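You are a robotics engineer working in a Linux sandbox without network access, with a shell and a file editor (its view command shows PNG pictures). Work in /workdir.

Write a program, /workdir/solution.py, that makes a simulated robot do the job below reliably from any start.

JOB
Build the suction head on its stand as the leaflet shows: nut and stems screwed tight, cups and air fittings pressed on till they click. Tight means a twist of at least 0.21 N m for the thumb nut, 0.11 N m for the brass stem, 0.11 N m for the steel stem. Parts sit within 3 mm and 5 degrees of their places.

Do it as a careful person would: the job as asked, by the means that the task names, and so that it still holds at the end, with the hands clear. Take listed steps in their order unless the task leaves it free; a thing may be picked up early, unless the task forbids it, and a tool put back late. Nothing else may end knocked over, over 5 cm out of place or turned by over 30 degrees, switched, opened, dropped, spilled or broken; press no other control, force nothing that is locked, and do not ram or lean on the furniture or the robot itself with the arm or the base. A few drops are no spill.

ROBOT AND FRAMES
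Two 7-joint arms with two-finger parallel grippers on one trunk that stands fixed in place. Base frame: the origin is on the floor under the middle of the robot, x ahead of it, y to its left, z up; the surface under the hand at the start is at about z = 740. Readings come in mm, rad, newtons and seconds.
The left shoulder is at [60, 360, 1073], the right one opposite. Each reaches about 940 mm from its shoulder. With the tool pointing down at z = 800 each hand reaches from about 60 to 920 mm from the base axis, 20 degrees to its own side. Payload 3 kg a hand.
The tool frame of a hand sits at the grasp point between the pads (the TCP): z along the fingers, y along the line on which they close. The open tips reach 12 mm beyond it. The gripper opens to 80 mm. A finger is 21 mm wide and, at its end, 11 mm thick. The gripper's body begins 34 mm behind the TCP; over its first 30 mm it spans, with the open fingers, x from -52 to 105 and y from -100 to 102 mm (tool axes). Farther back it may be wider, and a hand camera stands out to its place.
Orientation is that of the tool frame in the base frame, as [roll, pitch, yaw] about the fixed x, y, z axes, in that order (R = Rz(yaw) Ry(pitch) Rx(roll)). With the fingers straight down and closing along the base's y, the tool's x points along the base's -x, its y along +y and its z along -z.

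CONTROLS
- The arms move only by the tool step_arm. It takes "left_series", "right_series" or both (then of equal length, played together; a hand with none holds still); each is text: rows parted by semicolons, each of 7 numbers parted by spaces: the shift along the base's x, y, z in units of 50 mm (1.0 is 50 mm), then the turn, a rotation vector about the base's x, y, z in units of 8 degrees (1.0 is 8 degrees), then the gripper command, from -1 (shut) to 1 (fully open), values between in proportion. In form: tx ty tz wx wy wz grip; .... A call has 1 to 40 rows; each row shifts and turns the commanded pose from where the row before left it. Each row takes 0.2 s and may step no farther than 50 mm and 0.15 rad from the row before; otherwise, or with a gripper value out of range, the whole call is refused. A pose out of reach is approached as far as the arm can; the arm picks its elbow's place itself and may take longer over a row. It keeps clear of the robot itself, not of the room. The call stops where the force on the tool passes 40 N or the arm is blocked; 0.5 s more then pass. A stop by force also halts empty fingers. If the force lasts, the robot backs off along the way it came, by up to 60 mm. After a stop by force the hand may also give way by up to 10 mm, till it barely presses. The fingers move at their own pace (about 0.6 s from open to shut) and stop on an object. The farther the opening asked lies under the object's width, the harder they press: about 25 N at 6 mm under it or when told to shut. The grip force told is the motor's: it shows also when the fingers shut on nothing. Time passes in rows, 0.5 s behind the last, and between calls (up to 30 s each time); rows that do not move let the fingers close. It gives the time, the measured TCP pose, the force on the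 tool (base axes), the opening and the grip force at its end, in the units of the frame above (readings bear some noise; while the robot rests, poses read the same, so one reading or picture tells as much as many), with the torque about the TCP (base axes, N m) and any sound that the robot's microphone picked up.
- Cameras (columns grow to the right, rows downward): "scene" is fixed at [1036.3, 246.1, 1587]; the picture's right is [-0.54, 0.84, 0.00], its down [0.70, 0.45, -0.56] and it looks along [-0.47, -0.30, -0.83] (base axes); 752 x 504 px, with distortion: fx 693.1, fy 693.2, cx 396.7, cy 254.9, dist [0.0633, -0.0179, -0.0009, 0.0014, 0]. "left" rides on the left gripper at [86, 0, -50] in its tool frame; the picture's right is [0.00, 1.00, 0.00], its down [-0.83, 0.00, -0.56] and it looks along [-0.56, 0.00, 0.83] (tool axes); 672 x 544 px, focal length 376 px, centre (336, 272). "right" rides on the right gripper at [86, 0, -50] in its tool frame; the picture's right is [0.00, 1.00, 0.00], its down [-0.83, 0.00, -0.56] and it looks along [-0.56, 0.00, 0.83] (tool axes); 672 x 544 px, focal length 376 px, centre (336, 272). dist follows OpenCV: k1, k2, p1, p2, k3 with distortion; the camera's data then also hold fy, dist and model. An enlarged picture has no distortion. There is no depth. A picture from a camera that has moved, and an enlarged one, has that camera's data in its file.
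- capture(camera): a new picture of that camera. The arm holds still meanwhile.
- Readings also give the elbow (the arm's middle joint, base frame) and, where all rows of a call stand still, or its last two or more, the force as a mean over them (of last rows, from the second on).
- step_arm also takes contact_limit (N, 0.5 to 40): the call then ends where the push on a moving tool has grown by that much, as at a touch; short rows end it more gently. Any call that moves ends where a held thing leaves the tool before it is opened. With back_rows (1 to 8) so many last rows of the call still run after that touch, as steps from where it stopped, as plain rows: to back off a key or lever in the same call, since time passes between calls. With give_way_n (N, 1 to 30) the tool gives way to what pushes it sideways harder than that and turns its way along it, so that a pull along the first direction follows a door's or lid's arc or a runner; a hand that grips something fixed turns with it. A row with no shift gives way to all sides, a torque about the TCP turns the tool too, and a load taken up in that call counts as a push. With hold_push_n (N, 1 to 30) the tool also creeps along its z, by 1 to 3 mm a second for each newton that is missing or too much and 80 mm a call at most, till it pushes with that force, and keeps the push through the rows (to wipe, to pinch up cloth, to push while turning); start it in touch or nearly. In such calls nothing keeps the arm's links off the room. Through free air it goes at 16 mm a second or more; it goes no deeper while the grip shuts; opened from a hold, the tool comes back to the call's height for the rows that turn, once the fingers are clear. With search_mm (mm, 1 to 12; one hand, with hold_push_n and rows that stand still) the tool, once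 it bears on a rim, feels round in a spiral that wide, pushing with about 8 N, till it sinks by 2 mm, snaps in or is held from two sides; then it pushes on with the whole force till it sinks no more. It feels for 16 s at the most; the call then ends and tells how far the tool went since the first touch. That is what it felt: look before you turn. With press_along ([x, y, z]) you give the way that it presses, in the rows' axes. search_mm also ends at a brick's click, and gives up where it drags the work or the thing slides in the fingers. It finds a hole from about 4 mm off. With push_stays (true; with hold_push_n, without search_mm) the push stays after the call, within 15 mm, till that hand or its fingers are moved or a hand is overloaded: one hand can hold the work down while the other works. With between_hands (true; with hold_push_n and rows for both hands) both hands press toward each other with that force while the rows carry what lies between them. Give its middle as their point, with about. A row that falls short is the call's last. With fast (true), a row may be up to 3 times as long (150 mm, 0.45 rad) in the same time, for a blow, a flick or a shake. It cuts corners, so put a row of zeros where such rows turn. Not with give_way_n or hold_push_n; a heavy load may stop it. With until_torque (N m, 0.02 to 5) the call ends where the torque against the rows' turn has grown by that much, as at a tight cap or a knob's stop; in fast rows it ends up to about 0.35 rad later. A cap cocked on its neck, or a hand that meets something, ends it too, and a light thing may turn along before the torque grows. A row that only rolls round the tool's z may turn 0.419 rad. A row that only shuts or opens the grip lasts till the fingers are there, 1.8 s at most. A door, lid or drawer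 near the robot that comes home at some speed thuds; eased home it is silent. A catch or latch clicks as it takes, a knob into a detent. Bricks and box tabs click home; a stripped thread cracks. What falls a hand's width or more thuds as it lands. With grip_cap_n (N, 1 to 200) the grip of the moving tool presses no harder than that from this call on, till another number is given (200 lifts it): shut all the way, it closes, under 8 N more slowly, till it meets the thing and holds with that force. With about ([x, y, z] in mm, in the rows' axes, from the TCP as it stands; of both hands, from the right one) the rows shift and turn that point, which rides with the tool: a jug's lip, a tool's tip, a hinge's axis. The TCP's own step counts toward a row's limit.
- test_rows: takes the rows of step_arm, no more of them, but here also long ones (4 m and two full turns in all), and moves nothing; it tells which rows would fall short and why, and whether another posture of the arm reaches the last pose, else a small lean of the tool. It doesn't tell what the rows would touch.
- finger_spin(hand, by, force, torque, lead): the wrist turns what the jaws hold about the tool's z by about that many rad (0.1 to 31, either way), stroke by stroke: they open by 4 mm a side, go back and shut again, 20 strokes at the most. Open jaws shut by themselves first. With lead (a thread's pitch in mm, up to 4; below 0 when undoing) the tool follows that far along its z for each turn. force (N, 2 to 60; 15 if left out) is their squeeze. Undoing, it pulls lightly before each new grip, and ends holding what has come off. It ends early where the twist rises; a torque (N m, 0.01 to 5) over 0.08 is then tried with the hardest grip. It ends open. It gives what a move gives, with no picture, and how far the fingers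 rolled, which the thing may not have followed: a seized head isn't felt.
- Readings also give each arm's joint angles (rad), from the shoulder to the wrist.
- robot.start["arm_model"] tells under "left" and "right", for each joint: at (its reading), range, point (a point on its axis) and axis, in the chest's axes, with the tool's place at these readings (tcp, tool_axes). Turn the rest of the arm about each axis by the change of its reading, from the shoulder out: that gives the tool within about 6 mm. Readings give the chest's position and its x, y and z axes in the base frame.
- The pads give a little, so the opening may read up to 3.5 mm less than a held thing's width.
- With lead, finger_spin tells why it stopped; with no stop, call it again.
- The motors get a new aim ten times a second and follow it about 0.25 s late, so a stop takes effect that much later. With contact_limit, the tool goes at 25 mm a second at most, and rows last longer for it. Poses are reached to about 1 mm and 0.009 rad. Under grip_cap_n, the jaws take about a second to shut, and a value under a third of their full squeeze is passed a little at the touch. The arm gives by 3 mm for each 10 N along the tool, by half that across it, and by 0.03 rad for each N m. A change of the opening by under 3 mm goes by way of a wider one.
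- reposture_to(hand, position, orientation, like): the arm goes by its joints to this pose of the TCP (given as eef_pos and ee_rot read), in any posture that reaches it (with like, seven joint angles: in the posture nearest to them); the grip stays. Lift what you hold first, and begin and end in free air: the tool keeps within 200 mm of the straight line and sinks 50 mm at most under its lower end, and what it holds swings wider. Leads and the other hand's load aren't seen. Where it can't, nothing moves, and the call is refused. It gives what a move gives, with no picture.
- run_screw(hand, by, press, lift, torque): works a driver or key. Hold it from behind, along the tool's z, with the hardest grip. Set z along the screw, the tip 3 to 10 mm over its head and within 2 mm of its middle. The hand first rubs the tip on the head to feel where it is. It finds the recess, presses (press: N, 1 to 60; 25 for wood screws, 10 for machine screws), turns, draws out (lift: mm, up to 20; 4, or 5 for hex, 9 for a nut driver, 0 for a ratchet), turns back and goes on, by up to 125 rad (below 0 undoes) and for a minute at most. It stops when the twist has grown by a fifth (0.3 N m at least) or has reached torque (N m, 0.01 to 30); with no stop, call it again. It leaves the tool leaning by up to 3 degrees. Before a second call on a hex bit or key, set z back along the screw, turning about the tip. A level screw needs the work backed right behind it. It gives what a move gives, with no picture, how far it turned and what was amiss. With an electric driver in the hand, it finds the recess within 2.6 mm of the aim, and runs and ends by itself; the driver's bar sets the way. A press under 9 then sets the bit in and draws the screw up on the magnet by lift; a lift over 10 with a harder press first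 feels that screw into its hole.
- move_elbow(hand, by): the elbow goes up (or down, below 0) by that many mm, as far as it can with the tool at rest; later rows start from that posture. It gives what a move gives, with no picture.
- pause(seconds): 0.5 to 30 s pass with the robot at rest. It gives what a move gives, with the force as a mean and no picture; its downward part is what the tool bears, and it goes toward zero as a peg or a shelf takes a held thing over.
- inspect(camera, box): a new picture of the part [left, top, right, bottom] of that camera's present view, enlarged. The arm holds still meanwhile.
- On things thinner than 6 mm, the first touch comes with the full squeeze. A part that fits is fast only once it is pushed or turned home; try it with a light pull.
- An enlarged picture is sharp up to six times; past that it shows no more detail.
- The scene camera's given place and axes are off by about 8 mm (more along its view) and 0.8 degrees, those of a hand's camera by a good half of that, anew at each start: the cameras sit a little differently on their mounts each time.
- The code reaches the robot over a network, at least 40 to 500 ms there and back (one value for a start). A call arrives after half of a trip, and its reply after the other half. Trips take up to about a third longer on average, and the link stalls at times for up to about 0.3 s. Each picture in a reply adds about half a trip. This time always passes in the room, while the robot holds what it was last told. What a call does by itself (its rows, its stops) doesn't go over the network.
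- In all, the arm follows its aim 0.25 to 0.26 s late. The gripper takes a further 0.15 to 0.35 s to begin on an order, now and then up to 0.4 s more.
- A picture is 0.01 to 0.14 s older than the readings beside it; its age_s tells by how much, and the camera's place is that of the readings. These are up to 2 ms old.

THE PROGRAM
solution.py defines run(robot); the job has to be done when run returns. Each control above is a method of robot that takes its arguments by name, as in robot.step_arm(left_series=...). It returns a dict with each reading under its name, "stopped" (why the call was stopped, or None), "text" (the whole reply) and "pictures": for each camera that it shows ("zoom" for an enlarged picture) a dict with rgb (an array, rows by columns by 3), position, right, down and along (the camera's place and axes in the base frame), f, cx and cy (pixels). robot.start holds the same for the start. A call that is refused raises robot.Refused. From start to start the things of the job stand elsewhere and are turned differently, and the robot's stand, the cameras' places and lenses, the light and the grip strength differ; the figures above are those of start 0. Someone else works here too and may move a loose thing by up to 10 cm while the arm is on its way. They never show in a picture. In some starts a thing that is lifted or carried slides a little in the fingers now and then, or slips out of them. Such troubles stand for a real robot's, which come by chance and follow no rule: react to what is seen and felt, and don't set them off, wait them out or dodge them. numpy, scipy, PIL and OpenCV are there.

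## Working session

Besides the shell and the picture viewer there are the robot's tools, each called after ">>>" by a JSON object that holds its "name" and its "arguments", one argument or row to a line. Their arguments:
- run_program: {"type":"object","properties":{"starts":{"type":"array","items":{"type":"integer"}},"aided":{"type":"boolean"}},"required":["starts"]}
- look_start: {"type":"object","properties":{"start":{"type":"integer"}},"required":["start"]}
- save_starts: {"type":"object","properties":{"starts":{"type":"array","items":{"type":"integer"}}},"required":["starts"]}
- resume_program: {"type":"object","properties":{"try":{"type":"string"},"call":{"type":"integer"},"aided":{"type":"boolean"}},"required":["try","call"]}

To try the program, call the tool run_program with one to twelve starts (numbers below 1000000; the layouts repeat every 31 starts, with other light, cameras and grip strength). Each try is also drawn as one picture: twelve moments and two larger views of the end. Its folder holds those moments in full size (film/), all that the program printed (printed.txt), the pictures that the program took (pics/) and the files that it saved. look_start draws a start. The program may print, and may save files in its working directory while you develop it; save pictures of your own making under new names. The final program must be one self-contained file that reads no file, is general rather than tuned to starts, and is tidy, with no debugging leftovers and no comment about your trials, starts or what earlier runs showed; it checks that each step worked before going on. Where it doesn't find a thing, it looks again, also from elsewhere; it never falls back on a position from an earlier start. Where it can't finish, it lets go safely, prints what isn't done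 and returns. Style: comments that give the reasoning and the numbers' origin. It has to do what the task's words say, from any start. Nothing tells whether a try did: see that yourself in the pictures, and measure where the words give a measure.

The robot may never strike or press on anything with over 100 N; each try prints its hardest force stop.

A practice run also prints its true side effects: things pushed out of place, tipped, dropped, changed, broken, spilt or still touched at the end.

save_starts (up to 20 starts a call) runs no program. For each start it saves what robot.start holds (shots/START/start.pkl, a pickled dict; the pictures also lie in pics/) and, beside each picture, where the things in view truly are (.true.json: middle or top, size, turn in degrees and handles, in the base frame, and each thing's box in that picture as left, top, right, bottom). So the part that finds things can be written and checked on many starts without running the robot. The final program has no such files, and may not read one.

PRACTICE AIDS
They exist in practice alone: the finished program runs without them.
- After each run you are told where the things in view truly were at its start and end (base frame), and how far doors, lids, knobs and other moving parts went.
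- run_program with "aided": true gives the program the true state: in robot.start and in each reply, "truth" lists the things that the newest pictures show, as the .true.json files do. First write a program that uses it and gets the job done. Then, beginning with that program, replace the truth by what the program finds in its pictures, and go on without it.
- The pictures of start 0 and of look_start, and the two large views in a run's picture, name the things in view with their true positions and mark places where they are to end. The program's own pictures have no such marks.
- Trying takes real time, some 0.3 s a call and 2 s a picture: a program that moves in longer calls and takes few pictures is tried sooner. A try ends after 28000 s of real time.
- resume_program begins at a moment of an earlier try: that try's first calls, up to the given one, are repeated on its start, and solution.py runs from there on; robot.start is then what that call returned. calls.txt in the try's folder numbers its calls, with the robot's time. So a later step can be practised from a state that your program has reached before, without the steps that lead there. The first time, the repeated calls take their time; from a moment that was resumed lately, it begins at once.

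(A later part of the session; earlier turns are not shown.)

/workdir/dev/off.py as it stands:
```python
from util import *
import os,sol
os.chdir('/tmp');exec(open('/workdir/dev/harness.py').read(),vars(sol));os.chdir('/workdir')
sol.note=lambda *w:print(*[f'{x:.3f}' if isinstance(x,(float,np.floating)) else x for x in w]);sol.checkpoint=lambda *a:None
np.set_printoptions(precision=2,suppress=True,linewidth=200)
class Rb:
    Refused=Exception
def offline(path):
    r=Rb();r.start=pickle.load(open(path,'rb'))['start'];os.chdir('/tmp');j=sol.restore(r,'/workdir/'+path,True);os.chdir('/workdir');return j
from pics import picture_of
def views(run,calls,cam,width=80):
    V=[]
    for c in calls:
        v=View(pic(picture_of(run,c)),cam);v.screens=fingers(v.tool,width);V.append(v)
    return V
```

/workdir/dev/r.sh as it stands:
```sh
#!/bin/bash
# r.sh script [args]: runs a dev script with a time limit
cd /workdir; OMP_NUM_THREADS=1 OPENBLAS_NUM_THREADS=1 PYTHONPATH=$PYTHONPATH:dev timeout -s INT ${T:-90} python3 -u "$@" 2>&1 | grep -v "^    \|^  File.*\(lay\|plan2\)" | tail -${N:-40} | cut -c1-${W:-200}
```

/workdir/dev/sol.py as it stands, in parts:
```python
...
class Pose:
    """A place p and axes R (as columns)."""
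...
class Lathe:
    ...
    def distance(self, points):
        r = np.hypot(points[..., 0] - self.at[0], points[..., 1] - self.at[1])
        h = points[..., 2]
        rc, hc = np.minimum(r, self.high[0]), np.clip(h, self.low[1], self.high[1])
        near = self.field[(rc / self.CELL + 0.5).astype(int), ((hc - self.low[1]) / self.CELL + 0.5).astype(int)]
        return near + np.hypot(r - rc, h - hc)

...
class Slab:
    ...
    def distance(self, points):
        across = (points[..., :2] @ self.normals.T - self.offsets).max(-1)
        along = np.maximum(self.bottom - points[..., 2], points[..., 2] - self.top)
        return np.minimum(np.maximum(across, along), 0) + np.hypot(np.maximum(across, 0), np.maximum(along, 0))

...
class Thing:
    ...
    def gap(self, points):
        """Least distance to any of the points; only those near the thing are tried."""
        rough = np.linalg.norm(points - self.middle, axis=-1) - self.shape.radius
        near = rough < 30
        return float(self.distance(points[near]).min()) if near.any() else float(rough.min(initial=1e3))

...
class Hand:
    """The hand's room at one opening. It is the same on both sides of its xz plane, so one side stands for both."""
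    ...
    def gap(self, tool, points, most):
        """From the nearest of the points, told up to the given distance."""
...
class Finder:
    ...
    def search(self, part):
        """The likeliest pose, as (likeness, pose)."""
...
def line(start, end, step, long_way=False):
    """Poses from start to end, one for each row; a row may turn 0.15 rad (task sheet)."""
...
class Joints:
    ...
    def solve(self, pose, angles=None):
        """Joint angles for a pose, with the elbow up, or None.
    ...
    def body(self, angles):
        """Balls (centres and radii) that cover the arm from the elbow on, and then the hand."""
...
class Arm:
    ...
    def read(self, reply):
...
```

View /workdir/v/a.png

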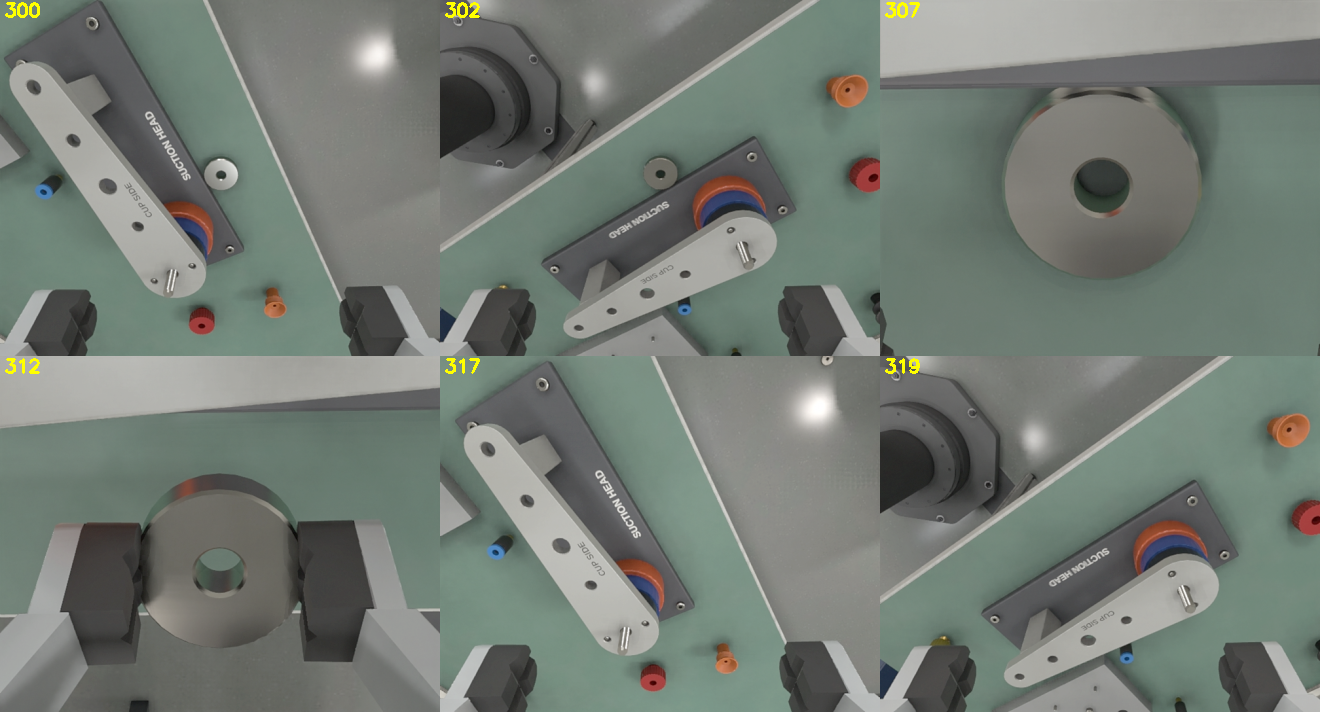

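```bash
cd /workdir; cat > dev/f13.py <<'E'
from plan2 import *
import re
def angs(run):
    out={}
    for blk in ('\n'+open(f'runs/{run}/texts.txt').read()).split('\n#')[1:]:
        n=int(blk.split()[0]);side='right' if 'right' in blk.split('\n')[0] else 'left'
        m=re.search(side+r'_joint angles: (\[.*\])',blk);p=re.search(side+r'_eef_pos: (\[.*\])',blk);r=re.search(side+r'_ee_rot: (\[.*\])',blk)
        if m: out[n]=(side,np.array(eval(m.group(1))),Pose(eval(p.group(1)),Rotation.from_euler('xyz',eval(r.group(1))).as_matrix()))
    return out
if __name__=='__main__':
    j=offline('runs/042_start124/state_257.pkl');b=j.bench;a=b.arms[0];A=angs('042_start124')
    print(a.joints.low,a.joints.high)
    for n in range(256,270):
        if n in A: print(n,A[n][1],A[n][2].p,'upright',a.joints.solve(A[n][2]))
    q=A[264][1]
    for pose in line(A[264][2],A[265][2],36)[::1]:
        q=a.joints.solve(pose,q) if q is not None else None
    print('sim',q)
    # how extreme do joints get in other runs
    for run in sorted(glob.glob('runs/039*')+glob.glob('runs/042*')):
        Q=np.array([v[1] for v in angs(run[5:]).values()]);print(run[5:],'j1',np.abs(Q[:,0]).max(),'j3',np.abs(Q[:,2]).max(),'j5',np.abs(Q[:,4]).max(),'j6',Q[:,5].min())
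E
T=280 N=50 dev/r.sh dev/f13.py
```

```text
[-2.78 -1.65 -2.78  0.6  -2.78 -0.5  -3.57] [2.78 1.65 2.78 2.96 2.78 3.04 2.  ]
256 [0.43 0.08 0.22 2.58 0.14 0.6  0.56] [387.5  96.5 863. ] upright [0.56 0.08 0.09 2.58 0.15 0.6  0.55]
258 [0.23 0.29 0.23 2.54 1.26 0.71 0.49] [396.  106.7 807.6] upright [ 0.5   0.29 -0.04  2.53  1.31  0.78  0.46]
260 [0.23 0.44 0.23 2.48 1.32 0.65 0.38] [396.8 108.6 761.9] upright [0.43 0.43 0.03 2.47 1.38 0.73 0.36]
261 [0.23 0.46 0.23 2.47 1.32 0.65 0.37] [396.5 108.1 757. ] upright [0.42 0.45 0.04 2.47 1.38 0.72 0.35]
262 [0.23 0.46 0.23 2.47 1.32 0.65 0.37] [396.4 108.1 757. ] upright [0.42 0.45 0.04 2.47 1.38 0.72 0.35]
263 [0.23 0.46 0.23 2.47 1.32 0.65 0.37] [396.4 108.1 757. ] upright [0.42 0.45 0.04 2.47 1.38 0.72 0.35]
264 [0.23 0.29 0.23 2.54 1.24 0.7  0.5 ] [397.4 106.3 808.5] upright [ 0.5   0.29 -0.04  2.53  1.3   0.77  0.48]
265 [ 2.15  0.81 -0.96  2.41  2.88 -0.08  1.68] [345.6  84.9 807.5] upright [ 0.41  0.21  0.4   2.68 -1.96  0.58 -0.47]
266 [ 2.09  0.93 -0.86  2.37  2.88  0.    1.77] [350.2  83.8 763.1] upright [ 0.59  0.36  0.22  2.6  -2.09  0.61 -0.32]
267 [ 2.1   0.96 -0.85  2.36  2.88  0.01  1.8 ] [349.6  83.4 757.4] upright [ 0.61  0.38  0.21  2.6  -2.1   0.63 -0.3 ]
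268 [ 2.1   0.96 -0.85  2.36  2.88  0.01  1.8 ] [349.6  83.4 757.4] upright [ 0.61  0.38  0.21  2.6  -2.1   0.63 -0.3 ]
269 [ 2.16  0.82 -0.95  2.42  2.81 -0.07  1.77] [349.2  84.2 808.3] upright [ 0.42  0.21  0.39  2.67 -1.97  0.58 -0.47]
sim [ 2.17  0.82 -0.94  2.42  2.78 -0.07  1.8 ]
039_start125 j1 1.234 j3 0.929 j5 1.115 j6 0.246
039_start126 j1 1.045 j3 0.92 j5 1.529 j6 0.222
039_start127 j1 1.04 j3 0.916 j5 1.154 j6 0.264
039_start128 j1 1.211 j3 1.37 j5 1.737 j6 0.201
039_start129 j1 1.227 j3 0.88 j5 1.354 j6 0.333
039_start131 j1 2.239 j3 2.538 j5 1.801 j6 -0.04
039_start133 j1 1.459 j3 0.717 j5 2.248 j6 0.134
039_start134 j1 1.283 j3 0.932 j5 0.965 j6 0.251
039_start136 j1 1.286 j3 0.731 j5 1.094 j6 0.363
039_start137 j1 0.721 j3 0.974 j5 1.196 j6 0.346
039_start139 j1 1.199 j3 0.976 j5 1.92 j6 0.201
039_start150 j1 1.189 j3 0.979 j5 1.159 j6 -0.051
042_start124 j1 2.159 j3 1.363 j5 2.876 j6 -0.077
042_start130 j1 1.487 j3 1.36 j5 1.782 j6 0.284
042_start132 j1 1.251 j3 0.984 j5 1.204 j6 0.33
042_start138 j1 1.056 j3 0.522 j5 1.415 j6 0.077
042_start141 j1 1.997 j3 1.381 j5 1.401 j6 -0.066
042_start142 j1 1.168 j3 1.379 j5 1.412 j6 0.222
042_start147 j1 1.847 j3 0.86 j5 2.142 j6 -0.459
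042_start148 j1 1.005 j3 1.248 j5 1.649 j6 0.192
042_start152 j1 1.976 j3 1.333 j5 1.365 j6 0.204
042_start153 j1 2.065 j3 0.97 j5 1.695 j6 0.12
042_start167 j1 1.073 j3 0.902 j5 1.122 j6 -0.206
042_start173 j1 1.297 j3 0.986 j5 1.098 j6 0.169
```

```bash
cd /workdir; cat > dev/f14.py <<'E'
from f13 import *
run='042_start130';A=angs(run)
j=offline(sorted(glob.glob(f'runs/{run}/state_*.pkl'))[0]);b=j.bench;print(b.leaflet.pose.p,np.degrees(b.leaflet.pose.yaw))
for n,(side,q,T) in A.items():
    a=b.arms[side=='right'];c,r,k=a.joints.body(q);g=(b.leaflet.distance(c[:k])-r[:k]);h=Hand(40).gap(T,b.leaflet.cloud,40)
    if min(g.min(),h)<18: print(n,side,round(g.min()),g.argmin(),round(h),T.p,T.axis,q)
E
T=280 N=50 dev/r.sh dev/f14.py; grep -n "stopped" runs/042_start130/texts.txt | grep -v "changed by\|torque\|sank\|twist" | cut -c1-200 | head
```

```text
[ 508.41 -231.31  741.48] -178.67900533272004
79 right 16 6 19 [ 722.4 -130.2  759.6] [-0.  0. -1.] [ 0.17  0.92  0.2   1.51 -0.23  0.73 -2.68]
80 right 13 6 16 [ 724.2 -129.7  752.2] [-0.  0. -1.] [ 0.17  0.94  0.2   1.5  -0.24  0.73 -2.68]
81 right 14 6 16 [ 724.4 -129.8  752.3] [ 0.01 -0.   -1.  ] [ 0.17  0.94  0.19  1.5  -0.24  0.72 -2.68]
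175 left 131 15 8 [ 668.1 -189.9  777.5] [ 0.14 -0.26 -0.96] [ 0.33  1.31  0.69  1.01 -0.76  0.75 -3.2 ]
176 left 128 15 4 [ 668.  -190.4  772.1] [ 0.14 -0.26 -0.96] [ 0.34  1.33  0.68  1.   -0.77  0.74 -3.21]
177 left 128 15 4 [ 667.9 -190.4  772. ] [ 0.14 -0.26 -0.96] [ 0.34  1.33  0.68  1.   -0.77  0.74 -3.2 ]
228 left 114 15 4 [ 535.3 -155.6  762.1] [-0.01  0.   -1.  ] [ 0.54  0.95  0.35  1.5  -0.4   0.78 -2.58]
229 left 112 15 2 [ 537.2 -156.7  759. ] [-0.01 -0.   -1.  ] [ 0.54  0.96  0.35  1.49 -0.4   0.77 -2.59]
230 left 111 15 2 [ 536.8 -157.7  758.8] [-0.01 -0.   -1.  ] [ 0.54  0.96  0.35  1.49 -0.4   0.77 -2.58]
231 left 111 15 2 [ 537.1 -157.4  758.8] [-0.01  0.   -1.  ] [ 0.54  0.96  0.35  1.49 -0.4   0.78 -2.58]
261 right 57 9 7 [ 592.3 -170.1  770.7] [ 0.75 -0.44 -0.5 ] [ 1.43  1.   -0.94  2.15 -1.48  0.28 -0.3 ]
262 right 57 9 9 [ 591.6 -166.9  767.1] [ 0.75 -0.43 -0.5 ] [ 1.43  1.   -0.94  2.14 -1.48  0.28 -0.28]
263 right 56 9 9 [ 591.6 -167.   767.1] [ 0.75 -0.43 -0.5 ] [ 1.43  1.   -0.94  2.14 -1.48  0.28 -0.28]
4344:stopped: the arm has no room for the strokes
```

```bash
cd /workdir; wc -l src/*.py; cat build.sh; cat dev/harness.py; cat dev/ed.py
```

```text
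    12 src/00_head.py
   345 src/10_geometry.py
   113 src/20_shapes.py
    81 src/25_parts.py
   158 src/30_vision.py
   178 src/35_search.py
    52 src/36_fixtures.py
   128 src/37_finder.py
   222 src/40_arm.py
   105 src/50_space.py
   332 src/55_bench.py
   270 src/60_grips.py
   352 src/70_hands.py
   227 src/80_job.py
  2575 total
#!/bin/bash
# usage: build.sh [extra dev files]
cd /workdir; cat src/*.py > dev/sol.py; cat dev/sol.py "$@" > solution.py
python3 dev/names.py solution.py

import pickle,time,os,glob
np.set_printoptions(precision=2,suppress=True,linewidth=200)
LOG=open('log.txt','w',buffering=1)
def note(*w):
    LOG.write(f'[{Spy.calls} t={Spy.t:.0f} cpu={time.process_time():.0f}] '+' '.join(f'{x:.3f}' if isinstance(x,(float,np.floating)) else str(x) for x in w).replace('np.float64','').replace('array','')+'\n')
class Spy:
    calls=0;t=0;truth=None
    def __init__(s,r,start=None): s.r=r;s.start=start or r.start;s.Refused=r.Refused;s.all=open('texts.txt','w',buffering=1)
    def __getattr__(s,n):
        def f(**k):
            if Spy.calls>760: raise KeyError('dev limit')
            r=getattr(s.r,n)(**k);Spy.calls+=1;Spy.t=r.get('time_s',Spy.t)
            if 'truth' in r: Spy.truth=r['truth']
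            s.all.write(f'#{Spy.calls} {n} '+str({a:(b if len(str(b))<90 else str(b)[:60]+'...x%d'%(str(b).count(';')+1)) for a,b in k.items()})+'\n'+(r['text'] if 'pictures' not in r or not r['pictures'] else '')+'\n')
            for l in r['text'].split('\n'):
                if l.startswith(('sound','heard','hardest','microph')) or 'leant' in l or 'thud' in l or 'crack' in l: note('  >>',l) if l!=getattr(Spy,'last',0) else 0;Spy.last=l
            return r
        return f
def P2(p): return p and (p.p,p.R)
def P1(p): return p and Pose(*p)
def checkpoint(job,label):
    if job.bench.stand is None: return
    b=job.bench
    d=dict(start=b.arms[0].robot.start,calls=Spy.calls,table=b.table,swing=b.swing,fix=[P2(t.pose) for t in(b.stand,b.tray,b.leaflet)],mat=b.mat.astype('f2'),bare=np.packbits(b.bare),parts=[(P2(p.pose),p.done,p.examined,p.last_place) for p in b.parts],
      more=[(p.clicked,p.misses) for p in b.parts],blocked=[P2(t) for t in b.blocked],amore=[(a.hover,P2(a.origin)) for a in b.arms],
      arms=[(P2(a.camera.error),a.camera.cast,a.camera.shift,a.order,a.load and b.parts.index(a.load),P2(a.hold),P2(a.taken),a.camera.known,a is b.working,P2(a.pose),a.angles,a.width,
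      a.plan and ({k:(P2(v) if isinstance(v,Pose) else v) for k,v in vars(a.plan.grip).items()},tuple(a.plan.take),tuple(a.plan.leave),P2(a.plan.goal))) for a in b.arms])
    d['start']={k:({c:{x:(np.zeros(y.shape,'u1')[:,:,:0] if x=='rgb' else y) for x,y in q.items()} for c,q in v.items()} if k=='pictures' else v) for k,v in d['start'].items()}
    pickle.dump(d,open(f'state_{Spy.calls}.pkl','wb'));note('CHECKPOINT',label)
def restore(robot,path,offline=False):
    d=pickle.load(open(path,'rb'));Spy.calls=d['calls']
    job=Job(Spy(robot,d['start']));b=job.bench;b.table=d['table'];b.swing=d.get('swing',0.);b.mat=d['mat'].astype('f4');b.bare=np.unpackbits(d['bare'])[:b.mat.size].reshape(b.mat.shape)>0
    b.stand,b.tray,b.leaflet=[Thing(s,P1(p)) for s,p in zip((STAND,TRAY,LEAFLET),d['fix'])]
    for p,(q,p.done,p.examined,p.last_place) in zip(b.parts,d['parts']): p.pose=P1(q)
    for p,(p.clicked,m) in zip(b.parts,d.get('more',[])): p.misses=[x if isinstance(x,tuple) else (x,0.) for x in m]
    b.blocked=[P1(t) for t in d.get('blocked',[])]
    for a,(a.hover,o) in zip(b.arms,d.get('amore',[])): a.origin=P1(o)
    for a,(e,a.camera.cast,a.camera.shift,a.order,load,hold,taken,a.camera.known,w,pose,a.angles,a.width,pl) in zip(b.arms,d['arms']):
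        a.camera.shift=np.r_[a.camera.shift,0][:4];a.handled=None if load is None else b.parts[load];a.camera.error=P1(e);a.load=None if load is None else b.parts[load];a.hold=P1(hold);a.taken=P1(taken);a.pose=P1(pose)
        if pl and len(pl)==4:
            g=Grip.__new__(Grip);g.__dict__.update(pl[0]);g.local=P1(g.local);a.plan=Plan(a,g,Stance(*pl[1]),Stance(*pl[2]),P1(pl[3]))
        if w: b.working=a
    if not offline:
        r=robot.start if 'left_eef_pos' in robot.start else b.arms[0].robot.pause(seconds=.5)
        for a in b.arms: a.read(r)
    return job
real_run=run
def run(robot):
    import traceback
    try: real_run(Spy(robot))
    except Exception: note('CRASH',traceback.format_exc());print('CRASH',traceback.format_exc()[-300:])
import glob,atexit,sys
S={f:open(f).read() for f in glob.glob('/workdir/src/*.py')};bad=[]
def sub(*w):
    a,b=w[-2:];hits=[f for f in S for _ in range(S[f].count(a))]
    if len(hits)!=1: bad.append((len(hits),a[:80]));return
    S[hits[0]]=S[hits[0]].replace(a,b,1)
@atexit.register
def save():
    if bad: print('EDIT FAILED, nothing written',bad);return
    for f in S: open(f,'w').write(S[f])
```

```bash
cd /workdir; cat src/00_head.py src/10_geometry.py src/25_parts.py src/40_arm.py
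```

```text
"""Builds the suction head on its stand."""

import collections
import functools
import itertools
import re

import cv2
import numpy as np
from scipy import ndimage
from scipy.spatial.transform import Rotation

# ---------------------------------------------------------------------------
# Geometry: poses and solids. Lengths are mm, angles rad, forces N.
# ---------------------------------------------------------------------------

UP = np.array([0.0, 0.0, 1.0])
note = checkpoint = lambda *words: None  # DEV


class Setback(Exception):
    """A step didn't work; it may be tried anew."""

    weight = 1


class Lost(Setback):
    """The whole bench was searched in vain; there is little point in doing that often."""

    weight = 5


class NoWay(Setback):
    """A hand can't get to where it was to go."""


def turn(vector):
    """Rotation matrix of a rotation vector."""
    return cv2.Rodrigues(np.asarray(vector, float).reshape(3, 1))[0]


def turn_of(matrix):
    """Rotation vector of a rotation matrix."""
    return Rotation.from_matrix(matrix).as_rotvec()


def unit(vector):
    vector = np.asarray(vector, float)
    return vector / np.maximum(np.linalg.norm(vector, axis=-1, keepdims=True), 1e-9)


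def length(vector):
    return float(np.linalg.norm(vector))


def level(angle):
    """The horizontal direction at this angle from the base's x."""
    return np.array([np.cos(angle), np.sin(angle), 0.0])


def bearing(vector):
    return float(np.arctan2(vector[1], vector[0]))


def wrap(angle, period=2 * np.pi):
    return (angle + period / 2) % period - period / 2


def angle_between(a, b):
    return float(np.arccos(np.clip(unit(a) @ unit(b), -1, 1)))


def swing(a, b):
    """The shortest rotation that takes direction a to direction b."""
    axis = np.cross(a, b)
    if length(axis) < 1e-9:
        axis = np.cross(a, [0.6, 0.8, 0.1])
    return turn(unit(axis) * angle_between(a, b))


class Pose:
    """A place p and axes R (as columns)."""

    def __init__(self, p=(0, 0, 0), R=None):
        self.p = np.array(p, float)
        self.R = np.eye(3) if R is None else np.array(R, float)

    def __matmul__(self, other):
        return Pose(self.p + self.R @ other.p, self.R @ other.R)

    def inverse(self):
        return Pose(-self.R.T @ self.p, self.R.T)

    def out(self, points):
        return np.asarray(points, float) @ self.R.T + self.p

    def into(self, points):
        return (np.asarray(points, float) - self.p) @ self.R

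    def shifted(self, by):
        return Pose(self.p + by, self.R)

    def raised(self, by):
        return Pose(self.p + UP * by, self.R)

    def turned(self, vector, about=None):
        about = self.p if about is None else about
        R = turn(vector)
        return Pose(about + R @ (self.p - about), R @ self.R)

    def toward(self, other, share):
        return Pose(self.p + (other.p - self.p) * share,
                    turn(turn_of(other.R @ self.R.T) * share) @ self.R)

    @property
    def axis(self):
        return self.R[:, 2]

    @property
    def yaw(self):
        return bearing(self.R[:, 0])

    @property
    def tilt(self):
        return angle_between(self.axis, UP)

    @property
    def lying(self):
        return abs(self.axis[2]) < 0.6


def upright(p, yaw=0.0):
    return Pose(p, turn(UP * yaw))


def circle(radius, centre, spacing=1.5):
    """Points and tangents round a level circle."""
    count = int(np.clip(2 * np.pi * radius / spacing, 14, 72))
    a = np.arange(count) * 2 * np.pi / count
    c, s, zero = np.cos(a), np.sin(a), np.zeros(count)
    return np.c_[c, s, zero] * radius + centre, np.c_[-s, c, zero]


def segment(a, b, spacing=1.5):
    """Points and tangents along a straight edge, its ends left out."""
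    a, b = np.array(a, float), np.array(b, float)
    count = int(np.clip(length(b - a) / spacing, 1, 36))
    share = (np.arange(count)[:, None] + 0.5) / count
    return a + (b - a) * share, np.tile(unit(b - a), (count, 1))


def joined(pieces):
    return tuple(np.concatenate(column) for column in zip(*pieces))


class Lathe:
    """A turned solid. Its outline runs from the axis at the bottom to the axis at the top, as
    (radius, height, colour of the face that begins there)."""

    CELL, RIM = 0.2, 14.0

    def __init__(self, outline, at=(0, 0), smooth=()):
        self.rh = np.array([point[:2] for point in outline], float)
        self.colours = [point[2] for point in outline[:-1]]
        self.at = np.array([at[0], at[1], 0.0])
        self.rings = [circle(r, self.at + UP * h) for k, (r, h) in enumerate(self.rh)
                      if r > 0 and k not in smooth]
        self.low = np.array([0.0, self.rh[:, 1].min() - self.RIM])
        self.high = self.rh.max(0) + self.RIM
        r, h = np.meshgrid(*(np.arange(a, b + self.CELL, self.CELL) for a, b in zip(self.low, self.high)),
                           indexing="ij")
        gap, inside = np.full(r.shape, np.inf), np.zeros(r.shape, bool)
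        for (r0, h0), (r1, h1) in zip(self.rh, self.rh[1:]):
            share = np.clip(((r - r0) * (r1 - r0) + (h - h0) * (h1 - h0))
                            / ((r1 - r0) ** 2 + (h1 - h0) ** 2), 0, 1)
            gap = np.minimum(gap, np.hypot(r - r0 - share * (r1 - r0), h - h0 - share * (h1 - h0)))
            if h0 != h1:
                inside ^= ((h0 > h) != (h1 > h)) & (r < r0 + (h - h0) * (r1 - r0) / (h1 - h0))
        self.field = np.where(inside, -gap, gap).astype(np.float32)

    def distance(self, points):
        r = np.hypot(points[..., 0] - self.at[0], points[..., 1] - self.at[1])
        h = points[..., 2]
        rc, hc = np.minimum(r, self.high[0]), np.clip(h, self.low[1], self.high[1])
        near = self.field[(rc / self.CELL + 0.5).astype(int), ((hc - self.low[1]) / self.CELL + 0.5).astype(int)]
        return near + np.hypot(r - rc, h - hc)

    def edges(self, eye):
        """Its rings, and the lines where each face turns away from the eye."""
        pieces, eye = list(self.rings), eye - self.at
        for (r0, h0), (r1, h1) in zip(self.rh, self.rh[1:]):
            if abs(h1 - h0) > 1.4:
                cosine = (r0 + (r1 - r0) / (h1 - h0) * (eye[2] - h0)) / max(np.hypot(*eye[:2]), 1e-6)
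                for side in (-1, 1) if abs(cosine) < 0.95 else ():
                    way = level(bearing(eye) + side * np.arccos(cosine))
                    pieces.append(segment(self.at + way * r0 + UP * h0, self.at + way * r1 + UP * h1))
        return joined(pieces)

    def skin(self, spacing):
        points, colours = [], []
        for a, b, colour in zip(self.rh, self.rh[1:], self.colours):
            for r, h, _ in segment([*a, 0], [*b, 0], spacing)[0]:
                count = max(3, int(2 * np.pi * r / spacing))
                angles = np.arange(count) * 2 * np.pi / count + h
                points += [self.at + level(angle) * r + UP * h for angle in angles]
                colours += [colour] * count
        return np.array(points), np.array(colours)


class Slab:
    """A convex outline (counter-clockwise) drawn out from one height to another."""

    def __init__(self, outline, bottom, top, colour):
        self.corners = np.array(outline, float)
        self.bottom, self.top, self.colour = bottom, top, colour
        sides = np.roll(self.corners, -1, 0) - self.corners
        self.normals = unit(np.c_[sides[:, 1], -sides[:, 0]])
        self.offsets = (self.normals * self.corners).sum(1)
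        self.lines = joined([segment([*a, z], [*(a + side), z], 3) for z in (bottom, top)
                             for a, side in zip(self.corners, sides)]
                            + [segment([*a, bottom], [*a, top], 3) for a in self.corners if len(sides) == 4])

    def distance(self, points):
        across = (points[..., :2] @ self.normals.T - self.offsets).max(-1)
        along = np.maximum(self.bottom - points[..., 2], points[..., 2] - self.top)
        return np.minimum(np.maximum(across, along), 0) + np.hypot(np.maximum(across, 0), np.maximum(along, 0))

    def edges(self, eye):
        return self.lines

    def skin(self, spacing):
        low, high = self.corners.min(0), self.corners.max(0)
        grid = np.stack(np.meshgrid(*(np.arange(a + spacing / 2, b, spacing) for a, b in zip(low, high))), -1)
        grid = grid[(grid @ self.normals.T - self.offsets).max(-1) < -1]
        points = [np.c_[grid, np.full(len(grid), z)] for z in (self.bottom, self.top)]
        for z in segment([0, 0, self.bottom], [0, 0, self.top], spacing)[0][:, 2]:
            points += [segment([*a, z], [*b, z], spacing)[0]
                       for a, b in zip(self.corners, np.roll(self.corners, -1, 0))]
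        points = np.concatenate(points)
        return points, np.array([self.colour] * len(points))


class Moved:
    """A solid set at a pose within its shape."""

    def __init__(self, solid, pose):
        self.solid, self.pose = solid, pose

    def distance(self, points):
        return self.solid.distance(self.pose.into(points))

    def edges(self, eye):
        points, tangents = self.solid.edges(self.pose.into(eye))
        return self.pose.out(points), tangents @ self.pose.R.T

    def skin(self, spacing):
        points, colours = self.solid.skin(spacing)
        return self.pose.out(points), colours


def box(x0, x1, y0, y1, bottom, top, colour="any"):
    return Slab([(x0, y0), (x1, y0), (x1, y1), (x0, y1)], bottom, top, colour)


def peg(radius, bottom, top, at, tip=1.5):
    """A steel pin with a tapered tip."""
    return Lathe([(0, bottom, "any"), (radius, bottom, "any"), (radius, top - tip, "any"),
                  (radius - 0.7 * tip, top, "any"), (0, top)], at, smooth=(2,))


class Shape:
    """Solids that belong together, and the mouths of holes in them as (radius, x, y, z)."""

    def __init__(self, solids, holes=(), spacing=4.0):
        self.solids = solids
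        self.holes = [circle(hole[0], np.array(hole[1:], float), 1.0) for hole in holes]
        points, colours = joined([solid.skin(spacing) for solid in solids])
        outer = self.distance(points) > -0.3
        self.points, self.colours = points[outer], colours[outer]
        self.cloud = np.concatenate([self.points, self.edges(UP * 1e6)[0]])
        self.middle = (self.cloud.min(0) + self.cloud.max(0)) / 2
        self.radius = np.linalg.norm(self.cloud - self.middle, axis=1).max() + 1
        self.round = len(solids) == 1 and isinstance(solids[0], Lathe) and not any(hole[1] or hole[2] for hole in holes)
        self.looks = {}

    def distance(self, points):
        return np.min([solid.distance(points) for solid in self.solids], axis=0)

    def edges(self, eye):
        return joined([solid.edges(eye) for solid in self.solids] + self.holes)

    def look(self, eye):
        """A sample of the edges (points, tangents) and of the faces (points, colours) that show from about there.
        It is kept, for directions 4 degrees apart, as a search asks for it many times."""
        way = eye - self.middle
        spin = bearing(way) * self.round
        key = (round((bearing(way) - spin) / 0.07), round(angle_between(way, UP) / 0.07), round(4 * np.log(length(way))))
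        if key not in self.looks:
            eye = self.middle + turn(UP * key[0] * 0.07) @ turn([0, key[1] * 0.07, 0]) @ UP * np.exp(key[2] / 4)
            self.looks[key] = []
            for points, more in (self.edges(eye), (self.points, self.colours)):
                seen = np.flatnonzero(~Thing(self, Pose()).hides(points, eye))
                seen = seen[::1 + len(seen) // 130]
                self.looks[key] += [points[seen], more[seen]]
        points, tangents, faces, colours = self.looks[key]
        back = turn(UP * spin).T
        return points @ back, tangents @ back, faces @ back, colours


class Thing:
    """A shape at a pose."""

    def __init__(self, shape, pose):
        self.shape, self.pose = shape, pose

    @property
    def middle(self):
        return self.pose.out(self.shape.middle)

    @property
    def cloud(self):
        return self.pose.out(self.shape.cloud)

    def distance(self, points):
        return self.shape.distance(self.pose.into(points))

    def gap(self, points):
        """Least distance to any of the points; only those near the thing are tried."""
        rough = np.linalg.norm(points - self.middle, axis=-1) - self.shape.radius
        near = rough < 30
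        return float(self.distance(points[near]).min()) if near.any() else float(rough.min(initial=1e3))

    def hides(self, points, eye):
        """Which of the points the thing hides from the eye: their sight lines are walked."""
        ways = unit(eye - points)
        along = ((self.middle - points) * ways).sum(1)
        half = self.shape.radius ** 2 - ((self.middle - points) ** 2).sum(1) + along ** 2
        half = np.sqrt(np.maximum(half, 0))
        begin = np.maximum(along - half, 0.5)
        end = np.minimum(along + half, np.linalg.norm(eye - points, axis=1))
        hidden = np.zeros(len(points), bool)
        walking = np.flatnonzero(begin < end)
        while len(walking):
            gap = self.distance(points[walking] + ways[walking] * begin[walking, None])
            hidden[walking] = gap < -0.25
            begin[walking] += np.maximum(gap, 0.8)
            walking = walking[~hidden[walking] & (begin[walking] < end[walking])]
        return hidden


def in_sight(points, eye, things):
    seen = np.ones(len(points), bool)
    for thing in things:
        seen[seen] = ~thing.hides(points[seen], eye)
    return seen


class Part(Thing):
    """A loose part. Its pose is None while it isn't known.

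    seat: where its foot belongs, from the middle of the stand's seat at table height.
    cue: the colour by which it is spotted, and that patch's height and size.
    sure: the likeness that only the part itself reaches; it is lower for parts with faint edges.
    bands: where it can be gripped, best first, as (x, lowest point of the pads on it, width);
        those that begin below 0 are for when it is upside down.
    entry: how far it goes on or in, and how much of that it has to be screwed or pressed.
    period: the turn about its axis after which it is the same again; 0 for any turn.
    topples: the tilts (degrees) at which it can lie, other than upright.
    twist: how tight it is to be screwed (N m). clicks: it is pressed on."""

    def __init__(self, name, shape, seat, cue, sure, bands, entry, period=0.0, topples=(), twist=None, clicks=False):
        super().__init__(shape, None)
        self.name, self.seat, self.cue, self.sure, self.bands = name, Pose(seat), cue, sure, bands
        (self.entry, self.driven), self.period, self.topples = entry, period, np.radians(topples)
        self.twist, self.clicks = twist, clicks
        # Let go at less than this tilt, it drops onto its foot: 0.6 of the angle at which it would tip over.
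        self.leeway = 0.6 * np.arctan2(np.abs(shape.cloud[shape.cloud[:, 2] < 0.1, 1]).max(), shape.middle[2])
        self.done = False
< truncated lines 379-392 >
...ses.append((self.middle, self.pose.tilt))
        self.forget()

    def skewed(self, skew):
        """Its pose once fingers that shut at an angle to it have turned it where it lies."""
        return self.pose.turned(UP * skew, self.pose.out(UP * self.bands[0][1]))

    def resting(self, spot, yaw, tilt=0.0):
        """Its pose with its middle over a spot and its lowest point at the spot's height."""
        axes = turn(UP * yaw) @ turn([0, tilt, 0])
        middle = axes @ self.shape.middle
        return Pose(spot - [middle[0], middle[1], (self.shape.cloud @ axes[2]).min()], axes)

    def poses(self, spot, tilts):
        """All the ways it can be turned at those tilts, in steps of 12 to 20 degrees."""
        level_yaws = np.arange(0, self.period, 0.2) if self.period else [0.0]
        return [self.resting(spot, yaw, tilt) for tilt in tilts
                for yaw in (np.arange(18) * np.pi / 9 if 0 < tilt < 3.1 else level_yaws)]


def parts_of_the_job():
    """In the leaflet's order. Each lies on the one before; threads and spigots go into the arm, 72 mm up."""
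    # The tool arm balances at x = 67; it tapers, so the pads meet it with their edge nearer to the hub.
    along_arm = [(x, 1.3, 55.7 - 0.157 * x) for x in (67, 77, 57, 88, 46)]
    fitting = dict(shape=FITTING, cue=("blue", 28, 12), sure=0.42, entry=(8, 1.5), topples=(90, 180), clicks=True,
                   bands=[(0, 14, 13.6), (0, 18, 13.6), (0, 10, 13.6), (0, 21, 13.6), (0, -1, 13.6)])
    return [
        Part("tool flange", FLANGE, (0, 0, 30), ("blue", 14, 50), 0.48,
             [(0, 26, 7.8), (0, 37, 7.8), (0, 46, 7.8), (0, 2.5, 55.8)], (8, 0), period=np.pi, topples=(90, 118)),
        Part("spacer", SPACER, (0, 0, 48), ("black", 10, 46), 0.48, [(0, 2.5, 51.8), (0, 7, 51.8)], (46, 0),
             period=np.pi, topples=(90,)),
        Part("tool arm", ARM, (0, 0, 62), ("pale", 10, 40), 0.48, along_arm, (32, 0), period=2 * np.pi),
        Part("washer", WASHER, (0, 0, 72), ("steel", 7, 28), 0.52, [(0, 1.3, 31.8)], (22, 0), topples=(90,)),
        Part("thumb nut", NUT, (0, 0, 80), ("red", 15, 26), 0.55,
             [(0, 7.5, 29.2), (0, 11, 29.2), (0, -6, 29.2), (0, -9, 29.2)], (13.5, 7), topples=(90, 180, 57), twist=0.21),
        Part("brass stem", BRASS_STEM, (90, 0, 64.3), ("brass", 15, 22), 0.44,
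             [(0, 19.5, 21.6), (0, 15, 21.6), (0, 23, 21.6), (0, 10, 21.6)], (7.5, 3.3), topples=(90,), twist=0.11),
        Part("steel stem", STEEL_STEM, (166, 0, 64.3), ("steel", 52, 15), 0.47,
             [(0, 19.5, 17.6), (0, 15, 17.6), (0, 23, 17.6), (0, 10, 17.6)], (7.5, 3.3), topples=(90,), twist=0.11),
        Part("black cup", BLACK_CUP, (90, 0, 117), ("black", 18, 26), 0.53,
             [(0, 13, 33.8), (0, 18, 33.8), (0, -3, 28.6), (0, -6, 28.6)], (7.6, 4), topples=(68, 180), clicks=True),
        Part("orange cup", ORANGE_CUP, (166, 0, 117), ("orange", 17, 20), 0.53,
             [(0, 13, 23.8), (0, 18, 23.8), (0, -3, 20), (0, -6, 20)], (7.6, 4), topples=(80, 180), clicks=True),
        Part("inner air fitting", seat=(52, 0, 64), **fitting),
        Part("outer air fitting", seat=(128, 0, 64), **fitting)]


# ---------------------------------------------------------------------------
# An arm: what it can reach, and its controls in terms of poses.
# ---------------------------------------------------------------------------

POINTING_DOWN = np.diag([-1.0, 1.0, -1.0])


def tool_axes(yaw, lean=(0, 0, 0)):
    """Fingers down and turned by yaw (at 0 the camera is on the robot's side), then leant by a rotation vector."""
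    return turn(lean) @ turn(UP * yaw) @ POINTING_DOWN


def pitched(yaw, pitch=0.0):
    """Fingers down, turned by yaw and tipped about the closing line; above 0 the camera's side rises."""
    return tool_axes(yaw) @ turn([0, pitch, 0])


def staring(point, distance, axes):
    """The tool's pose at which its camera has a point in the middle of the picture, so far away."""
    return Pose(point - axes @ LENS.out([0, 0, distance]), axes)


def yaw_and_lean(axes):
    lean = swing(-UP, axes[:, 2])
    return bearing((lean.T @ axes @ POINTING_DOWN)[:, 0]), turn_of(lean)


def line(start, end, step, long_way=False):
    """Poses from start to end, one for each row; a row may turn 0.15 rad (task sheet)."""
    (yaw, lean), (end_yaw, end_lean) = yaw_and_lean(start.R), yaw_and_lean(end.R)
    spin = wrap(end_yaw - yaw)
    spin -= 2 * np.pi * np.sign(spin) * long_way
    count = max(1, int(np.ceil(max(length(end.p - start.p) / step, np.hypot(spin, length(end_lean - lean)) / 0.135))))
    return [Pose(start.p + (end.p - start.p) * share, tool_axes(yaw + spin * share, lean + (end_lean - lean) * share))
            for share in np.arange(1, count + 1) / count]


class Joints:
    """The arm's model from robot.start, to tell beforehand whether and how it reaches a pose."""

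    # Straighter than this the elbow gains next to no reach, and the arm falls short.
    # A pose is only chosen with some bend to spare, as the elbow may drift on the way there.
    LEAST_BEND, SPARE_BEND = 0.6, 0.12

    def __init__(self, start, name):
        model = start["arm_model"][name]
        chest = Pose(start["chest position"], np.transpose(start["chest axes"]))
        self.at = np.array(model["at"])
        self.points, self.axes = chest.out(model["point"]), unit(np.array(model["axis"]) @ chest.R.T)
        self.tool = chest @ Pose(model["tcp"], Rotation.from_matrix(np.transpose(model["tool_axes"])).as_matrix())
        self.low, self.high = np.array(model["range"]).T + [[0.08], [-0.08]]
        self.low[3] = self.LEAST_BEND
        self.shoulder = self.points[0]

    def forward(self, angles):
        """The tool's pose, and a point and the axis of each joint."""
        R, p, points, axes = np.eye(3), np.zeros(3), [], []
        for point, axis, angle in zip(self.points, self.axes, angles - self.at):
            points.append(R @ point + p)
            axes.append(R @ axis)
            R = R @ turn(axis * angle)
            p = points[-1] - R @ point
        return Pose(p, R) @ self.tool, np.array(points), np.array(axes)

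    def solve(self, pose, angles=None):
        """Joint angles for a pose, with the elbow up, or None.
        From given angles it does as the robot does in one row: the least change, so the elbow drifts."""
        upright_elbow = angles is None
        low = self.low + self.SPARE_BEND * np.eye(7)[3] * upright_elbow
        if upright_elbow:
            angles = self.at.copy()
            swivel = bearing(pose.p - self.shoulder) - bearing(self.tool.p - self.shoulder)
            angles[0] += swivel * self.axes[0, 2]
            middle = (self.low[6] + self.high[6]) / 2
            spin = yaw_and_lean(pose.R)[0] - yaw_and_lean(self.tool.R)[0] - swivel
            angles[6] = middle + wrap(angles[6] + spin * self.axes[6, 2] - middle)
        for _ in range(25):
            tool, points, axes = self.forward(angles)
            error = np.r_[pose.p - tool.p, 300 * cv2.Rodrigues(pose.R @ tool.R.T)[0].ravel()]
            if length(error) < 1.0:
                return angles
            slopes = np.r_[np.cross(axes, tool.p - points).T, 300 * axes.T]
            inverse = slopes.T @ np.linalg.inv(slopes @ slopes.T + 100 * np.eye(6))
            lift = -0.1 * angles[2] * np.eye(7)[2] * upright_elbow
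            step = inverse @ (error - slopes @ lift) + lift
            angles = np.clip(angles + step * min(1, 0.5 / np.abs(step).max()), low, self.high)
        return None

    def body(self, angles):
        """Balls (centres and radii) that cover the arm from the elbow on, and then the hand."""
        tool, points, axes = self.forward(angles)
        wrist, back, across = points[4], axes[4] * np.sign(axes[4] @ (points[3] - points[4])), axes[5]
        arm = [(wrist + back * along, 66) for along in (0, 80, 160, 240, 320, 384)]
        arm += [(wrist + back * along + across * aside * side, radius) for side in (-1, 1)
                for along, aside, radius in ((0, 100, 57), (70, 85, 52), (140, 50, 55))]
        arm += [(points[3] + axes[3] * side, 66) for side in (-60, 60)] + [(points[2], 66)]
        arm += [(tool.out([0, 0, z]), 52) for z in (-200, -250)]
        hand = [(tool.out(centre), 60) for centre in ([0, -65, -85], [0, 65, -85], [0, 0, -20], [65, 0, -75], [0, 0, -140])]
        return np.array([ball[0] for ball in arm + hand]), np.array([ball[1] for ball in arm + hand]), len(arm)

    def may_reach(self, pose):
        """A quick first test: the wrist's distance from the shoulder (719 mm with the arm straight)."""
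        flange = pose.out([0, 0, -207]) - self.shoulder
        along = flange @ pose.axis
        return np.hypot(along, length(flange - along * pose.axis) - 88) < 715


class Arm:
    def __init__(self, robot, name):
        self.robot, self.name = robot, name
        self.joints, self.camera = Joints(robot.start, name), Camera()
        self.side = np.sign(self.joints.shoulder[1])
        self.order = 80.0  # the opening asked for
        # The part in the hand, where and by which plan it was taken, and its pose in the tool frame: then, and now.
        self.load = self.origin = self.plan = self.taken = self.hold = None
        self.hover = None  # while the hand is among things: the place in free air that it came from
        self.handled = None  # the part that it gripped last, to which sounds are put down
        self.failures = 0  # how often it has found no way since it last put a part in place
        self.scatter = np.zeros(3)  # how far the tool has come to rest from where it was told to
        self.read(robot.start)

    def read(self, reply):
        self.pose = Pose(reply[self.name + "_eef_pos"],
                         Rotation.from_euler("xyz", reply[self.name + "_ee_rot"]).as_matrix())
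        self.width = reply[self.name + "_gripper_width"]
        self.angles = np.array(reply[self.name + "_joint angles"])
        self.force = np.array(reply.get(self.name + "_mean force", reply[self.name + "_contact_force"]))
        self.moment = np.array(reply[self.name + "_moment"])
        self.stopped, self.text = reply["stopped"], reply["text"]
        if self.load:
            self.load.pose = self.pose @ self.hold

    def ask(self, control, **arguments):
        try:
            reply = getattr(self.robot, control)(**arguments)
        except self.robot.Refused as refusal:
            raise Setback(f"{control} was refused: {refusal}") from refusal
        # A part snaps as it takes hold, and pops as it comes loose again.
        sounds = re.findall("snap|click|pop", "".join(re.findall("heard:.*", reply["text"])))
        if sounds and self.handled:
            self.handled.clicked = sounds[-1] != "pop"
        return reply

    def call(self, control, **arguments):
        self.read(self.ask(control, **arguments))
        self.scatter = np.zeros(3)
        if self.load and ("left the tool" in (self.stopped or "") or self.width < 3):
            part = self.load
            self.read(self.ask("pause", seconds=1.0))
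            if self.width < 3:
                self.load = None
                part.forget()
                self.grip(10)
            raise Setback(f"the {part.name} has slipped")
        return not self.stopped

    def follow(self, poses, **options):
        """Steps through the poses, counted from where the tool is. False if it was stopped on the way."""
        rows = [[*((b.p - a.p) / 50), *(np.degrees(turn_of(b.R @ a.R.T)) / 8), self.order / 40 - 1]
                for a, b in zip([self.pose] + poses, poses)]
        aim = poses[-1].p - self.scatter
        for first in range(0, len(rows), 40):
            series = "; ".join(" ".join(f"{value:.5f}" for value in row) for row in rows[first:first + 40])
            if not self.call("step_arm", **{self.name + "_series": series}, **options):
                return False
        # Each move ends up to 1 mm off (task sheet), anew each time, while the next one's rows count from the aim.
        # That is known only from earlier readings, so this one corrects it by a third.
        if length(self.pose.p - aim) < 2 and "hold_push_n" not in options:
            self.scatter = (self.pose.p - aim) * 2 / 3
        return True

    def move(self, pose, step=30, **options):
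        return self.follow(line(self.pose, pose, step), **options)

    def rest(self, rows=2, **options):
        return self.follow([self.pose] * rows, **options)

    def lower(self, pose, height, step, **options):
        """The last bit, as true as can be: across and then straight down, to so high over a pose.
        The tool isn't turned any more; with a load, it is the load's foot that is brought there."""
        foot = self.hold.p if self.load else np.zeros(3)
        off = pose.out(foot) - self.pose.out(foot) + self.scatter
        over = self.pose.shifted(off * [1, 1, 0])
        return self.follow([over] + line(over, self.pose.shifted(off).raised(height), step), **options)

    def unroll(self):
        """Turns the tool about the vertical till the wrist is in the middle of its range."""
        roll = ((self.joints.low[6] + self.joints.high[6]) / 2 - self.angles[6]) * self.joints.axes[6, 2]
        rows = int(abs(roll) / 0.14) + 1
        self.follow([self.pose.turned(UP * roll * row / rows) for row in range(1, rows + 1)], contact_limit=10)

    def grip(self, width, most=200):
        """The squeeze is capped at so many N; 200 lifts the cap (task sheet)."""
        self.order = float(np.clip(width, 0, 80))
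        self.rest(1, grip_cap_n=most)

    def view(self, point=None, size=None):
        """A picture: all of it, or enlarged to so many mm round a point."""
        if point is None:
            return self.as_view(self.ask("capture", camera=self.name)["pictures"][self.name])
        whole = self.robot.start["pictures"][self.name]
        frame = np.array(whole["rgb"].shape[1::-1])
        local = (self.pose @ LENS @ self.camera.error).into(point)
        # Past six times an enlarged picture shows no more (task sheet).
        half = frame / 2 * np.clip(size * whole["f"] / local[2] / frame[1], 1 / 6, 0.98)
        centre = np.clip(local[:2] / local[2] * whole["f"] + [whole["cx"], whole["cy"]], half, frame - half)
        return self.as_view(self.enlarged(np.r_[centre - half, centre + half]))

    def enlarged(self, corners):
        return self.ask("inspect", camera=self.name, box=[int(v) for v in corners])["pictures"]["zoom"]

    def panorama(self):
        """The whole view with twice the detail, put together from its four quarters."""
        height, width = np.array(self.robot.start["pictures"][self.name]["rgb"].shape[:2]) // 2
        return self.as_view(mosaic([[self.enlarged([x, y, x + width, y + height]) for x in (0, width)] for y in (0, height)]))

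    def as_view(self, picture):
        view = View(picture, self.camera, fingers(self.pose, self.width))
        self.camera.compare(view.told, (self.pose @ LENS).p)
        return view
```

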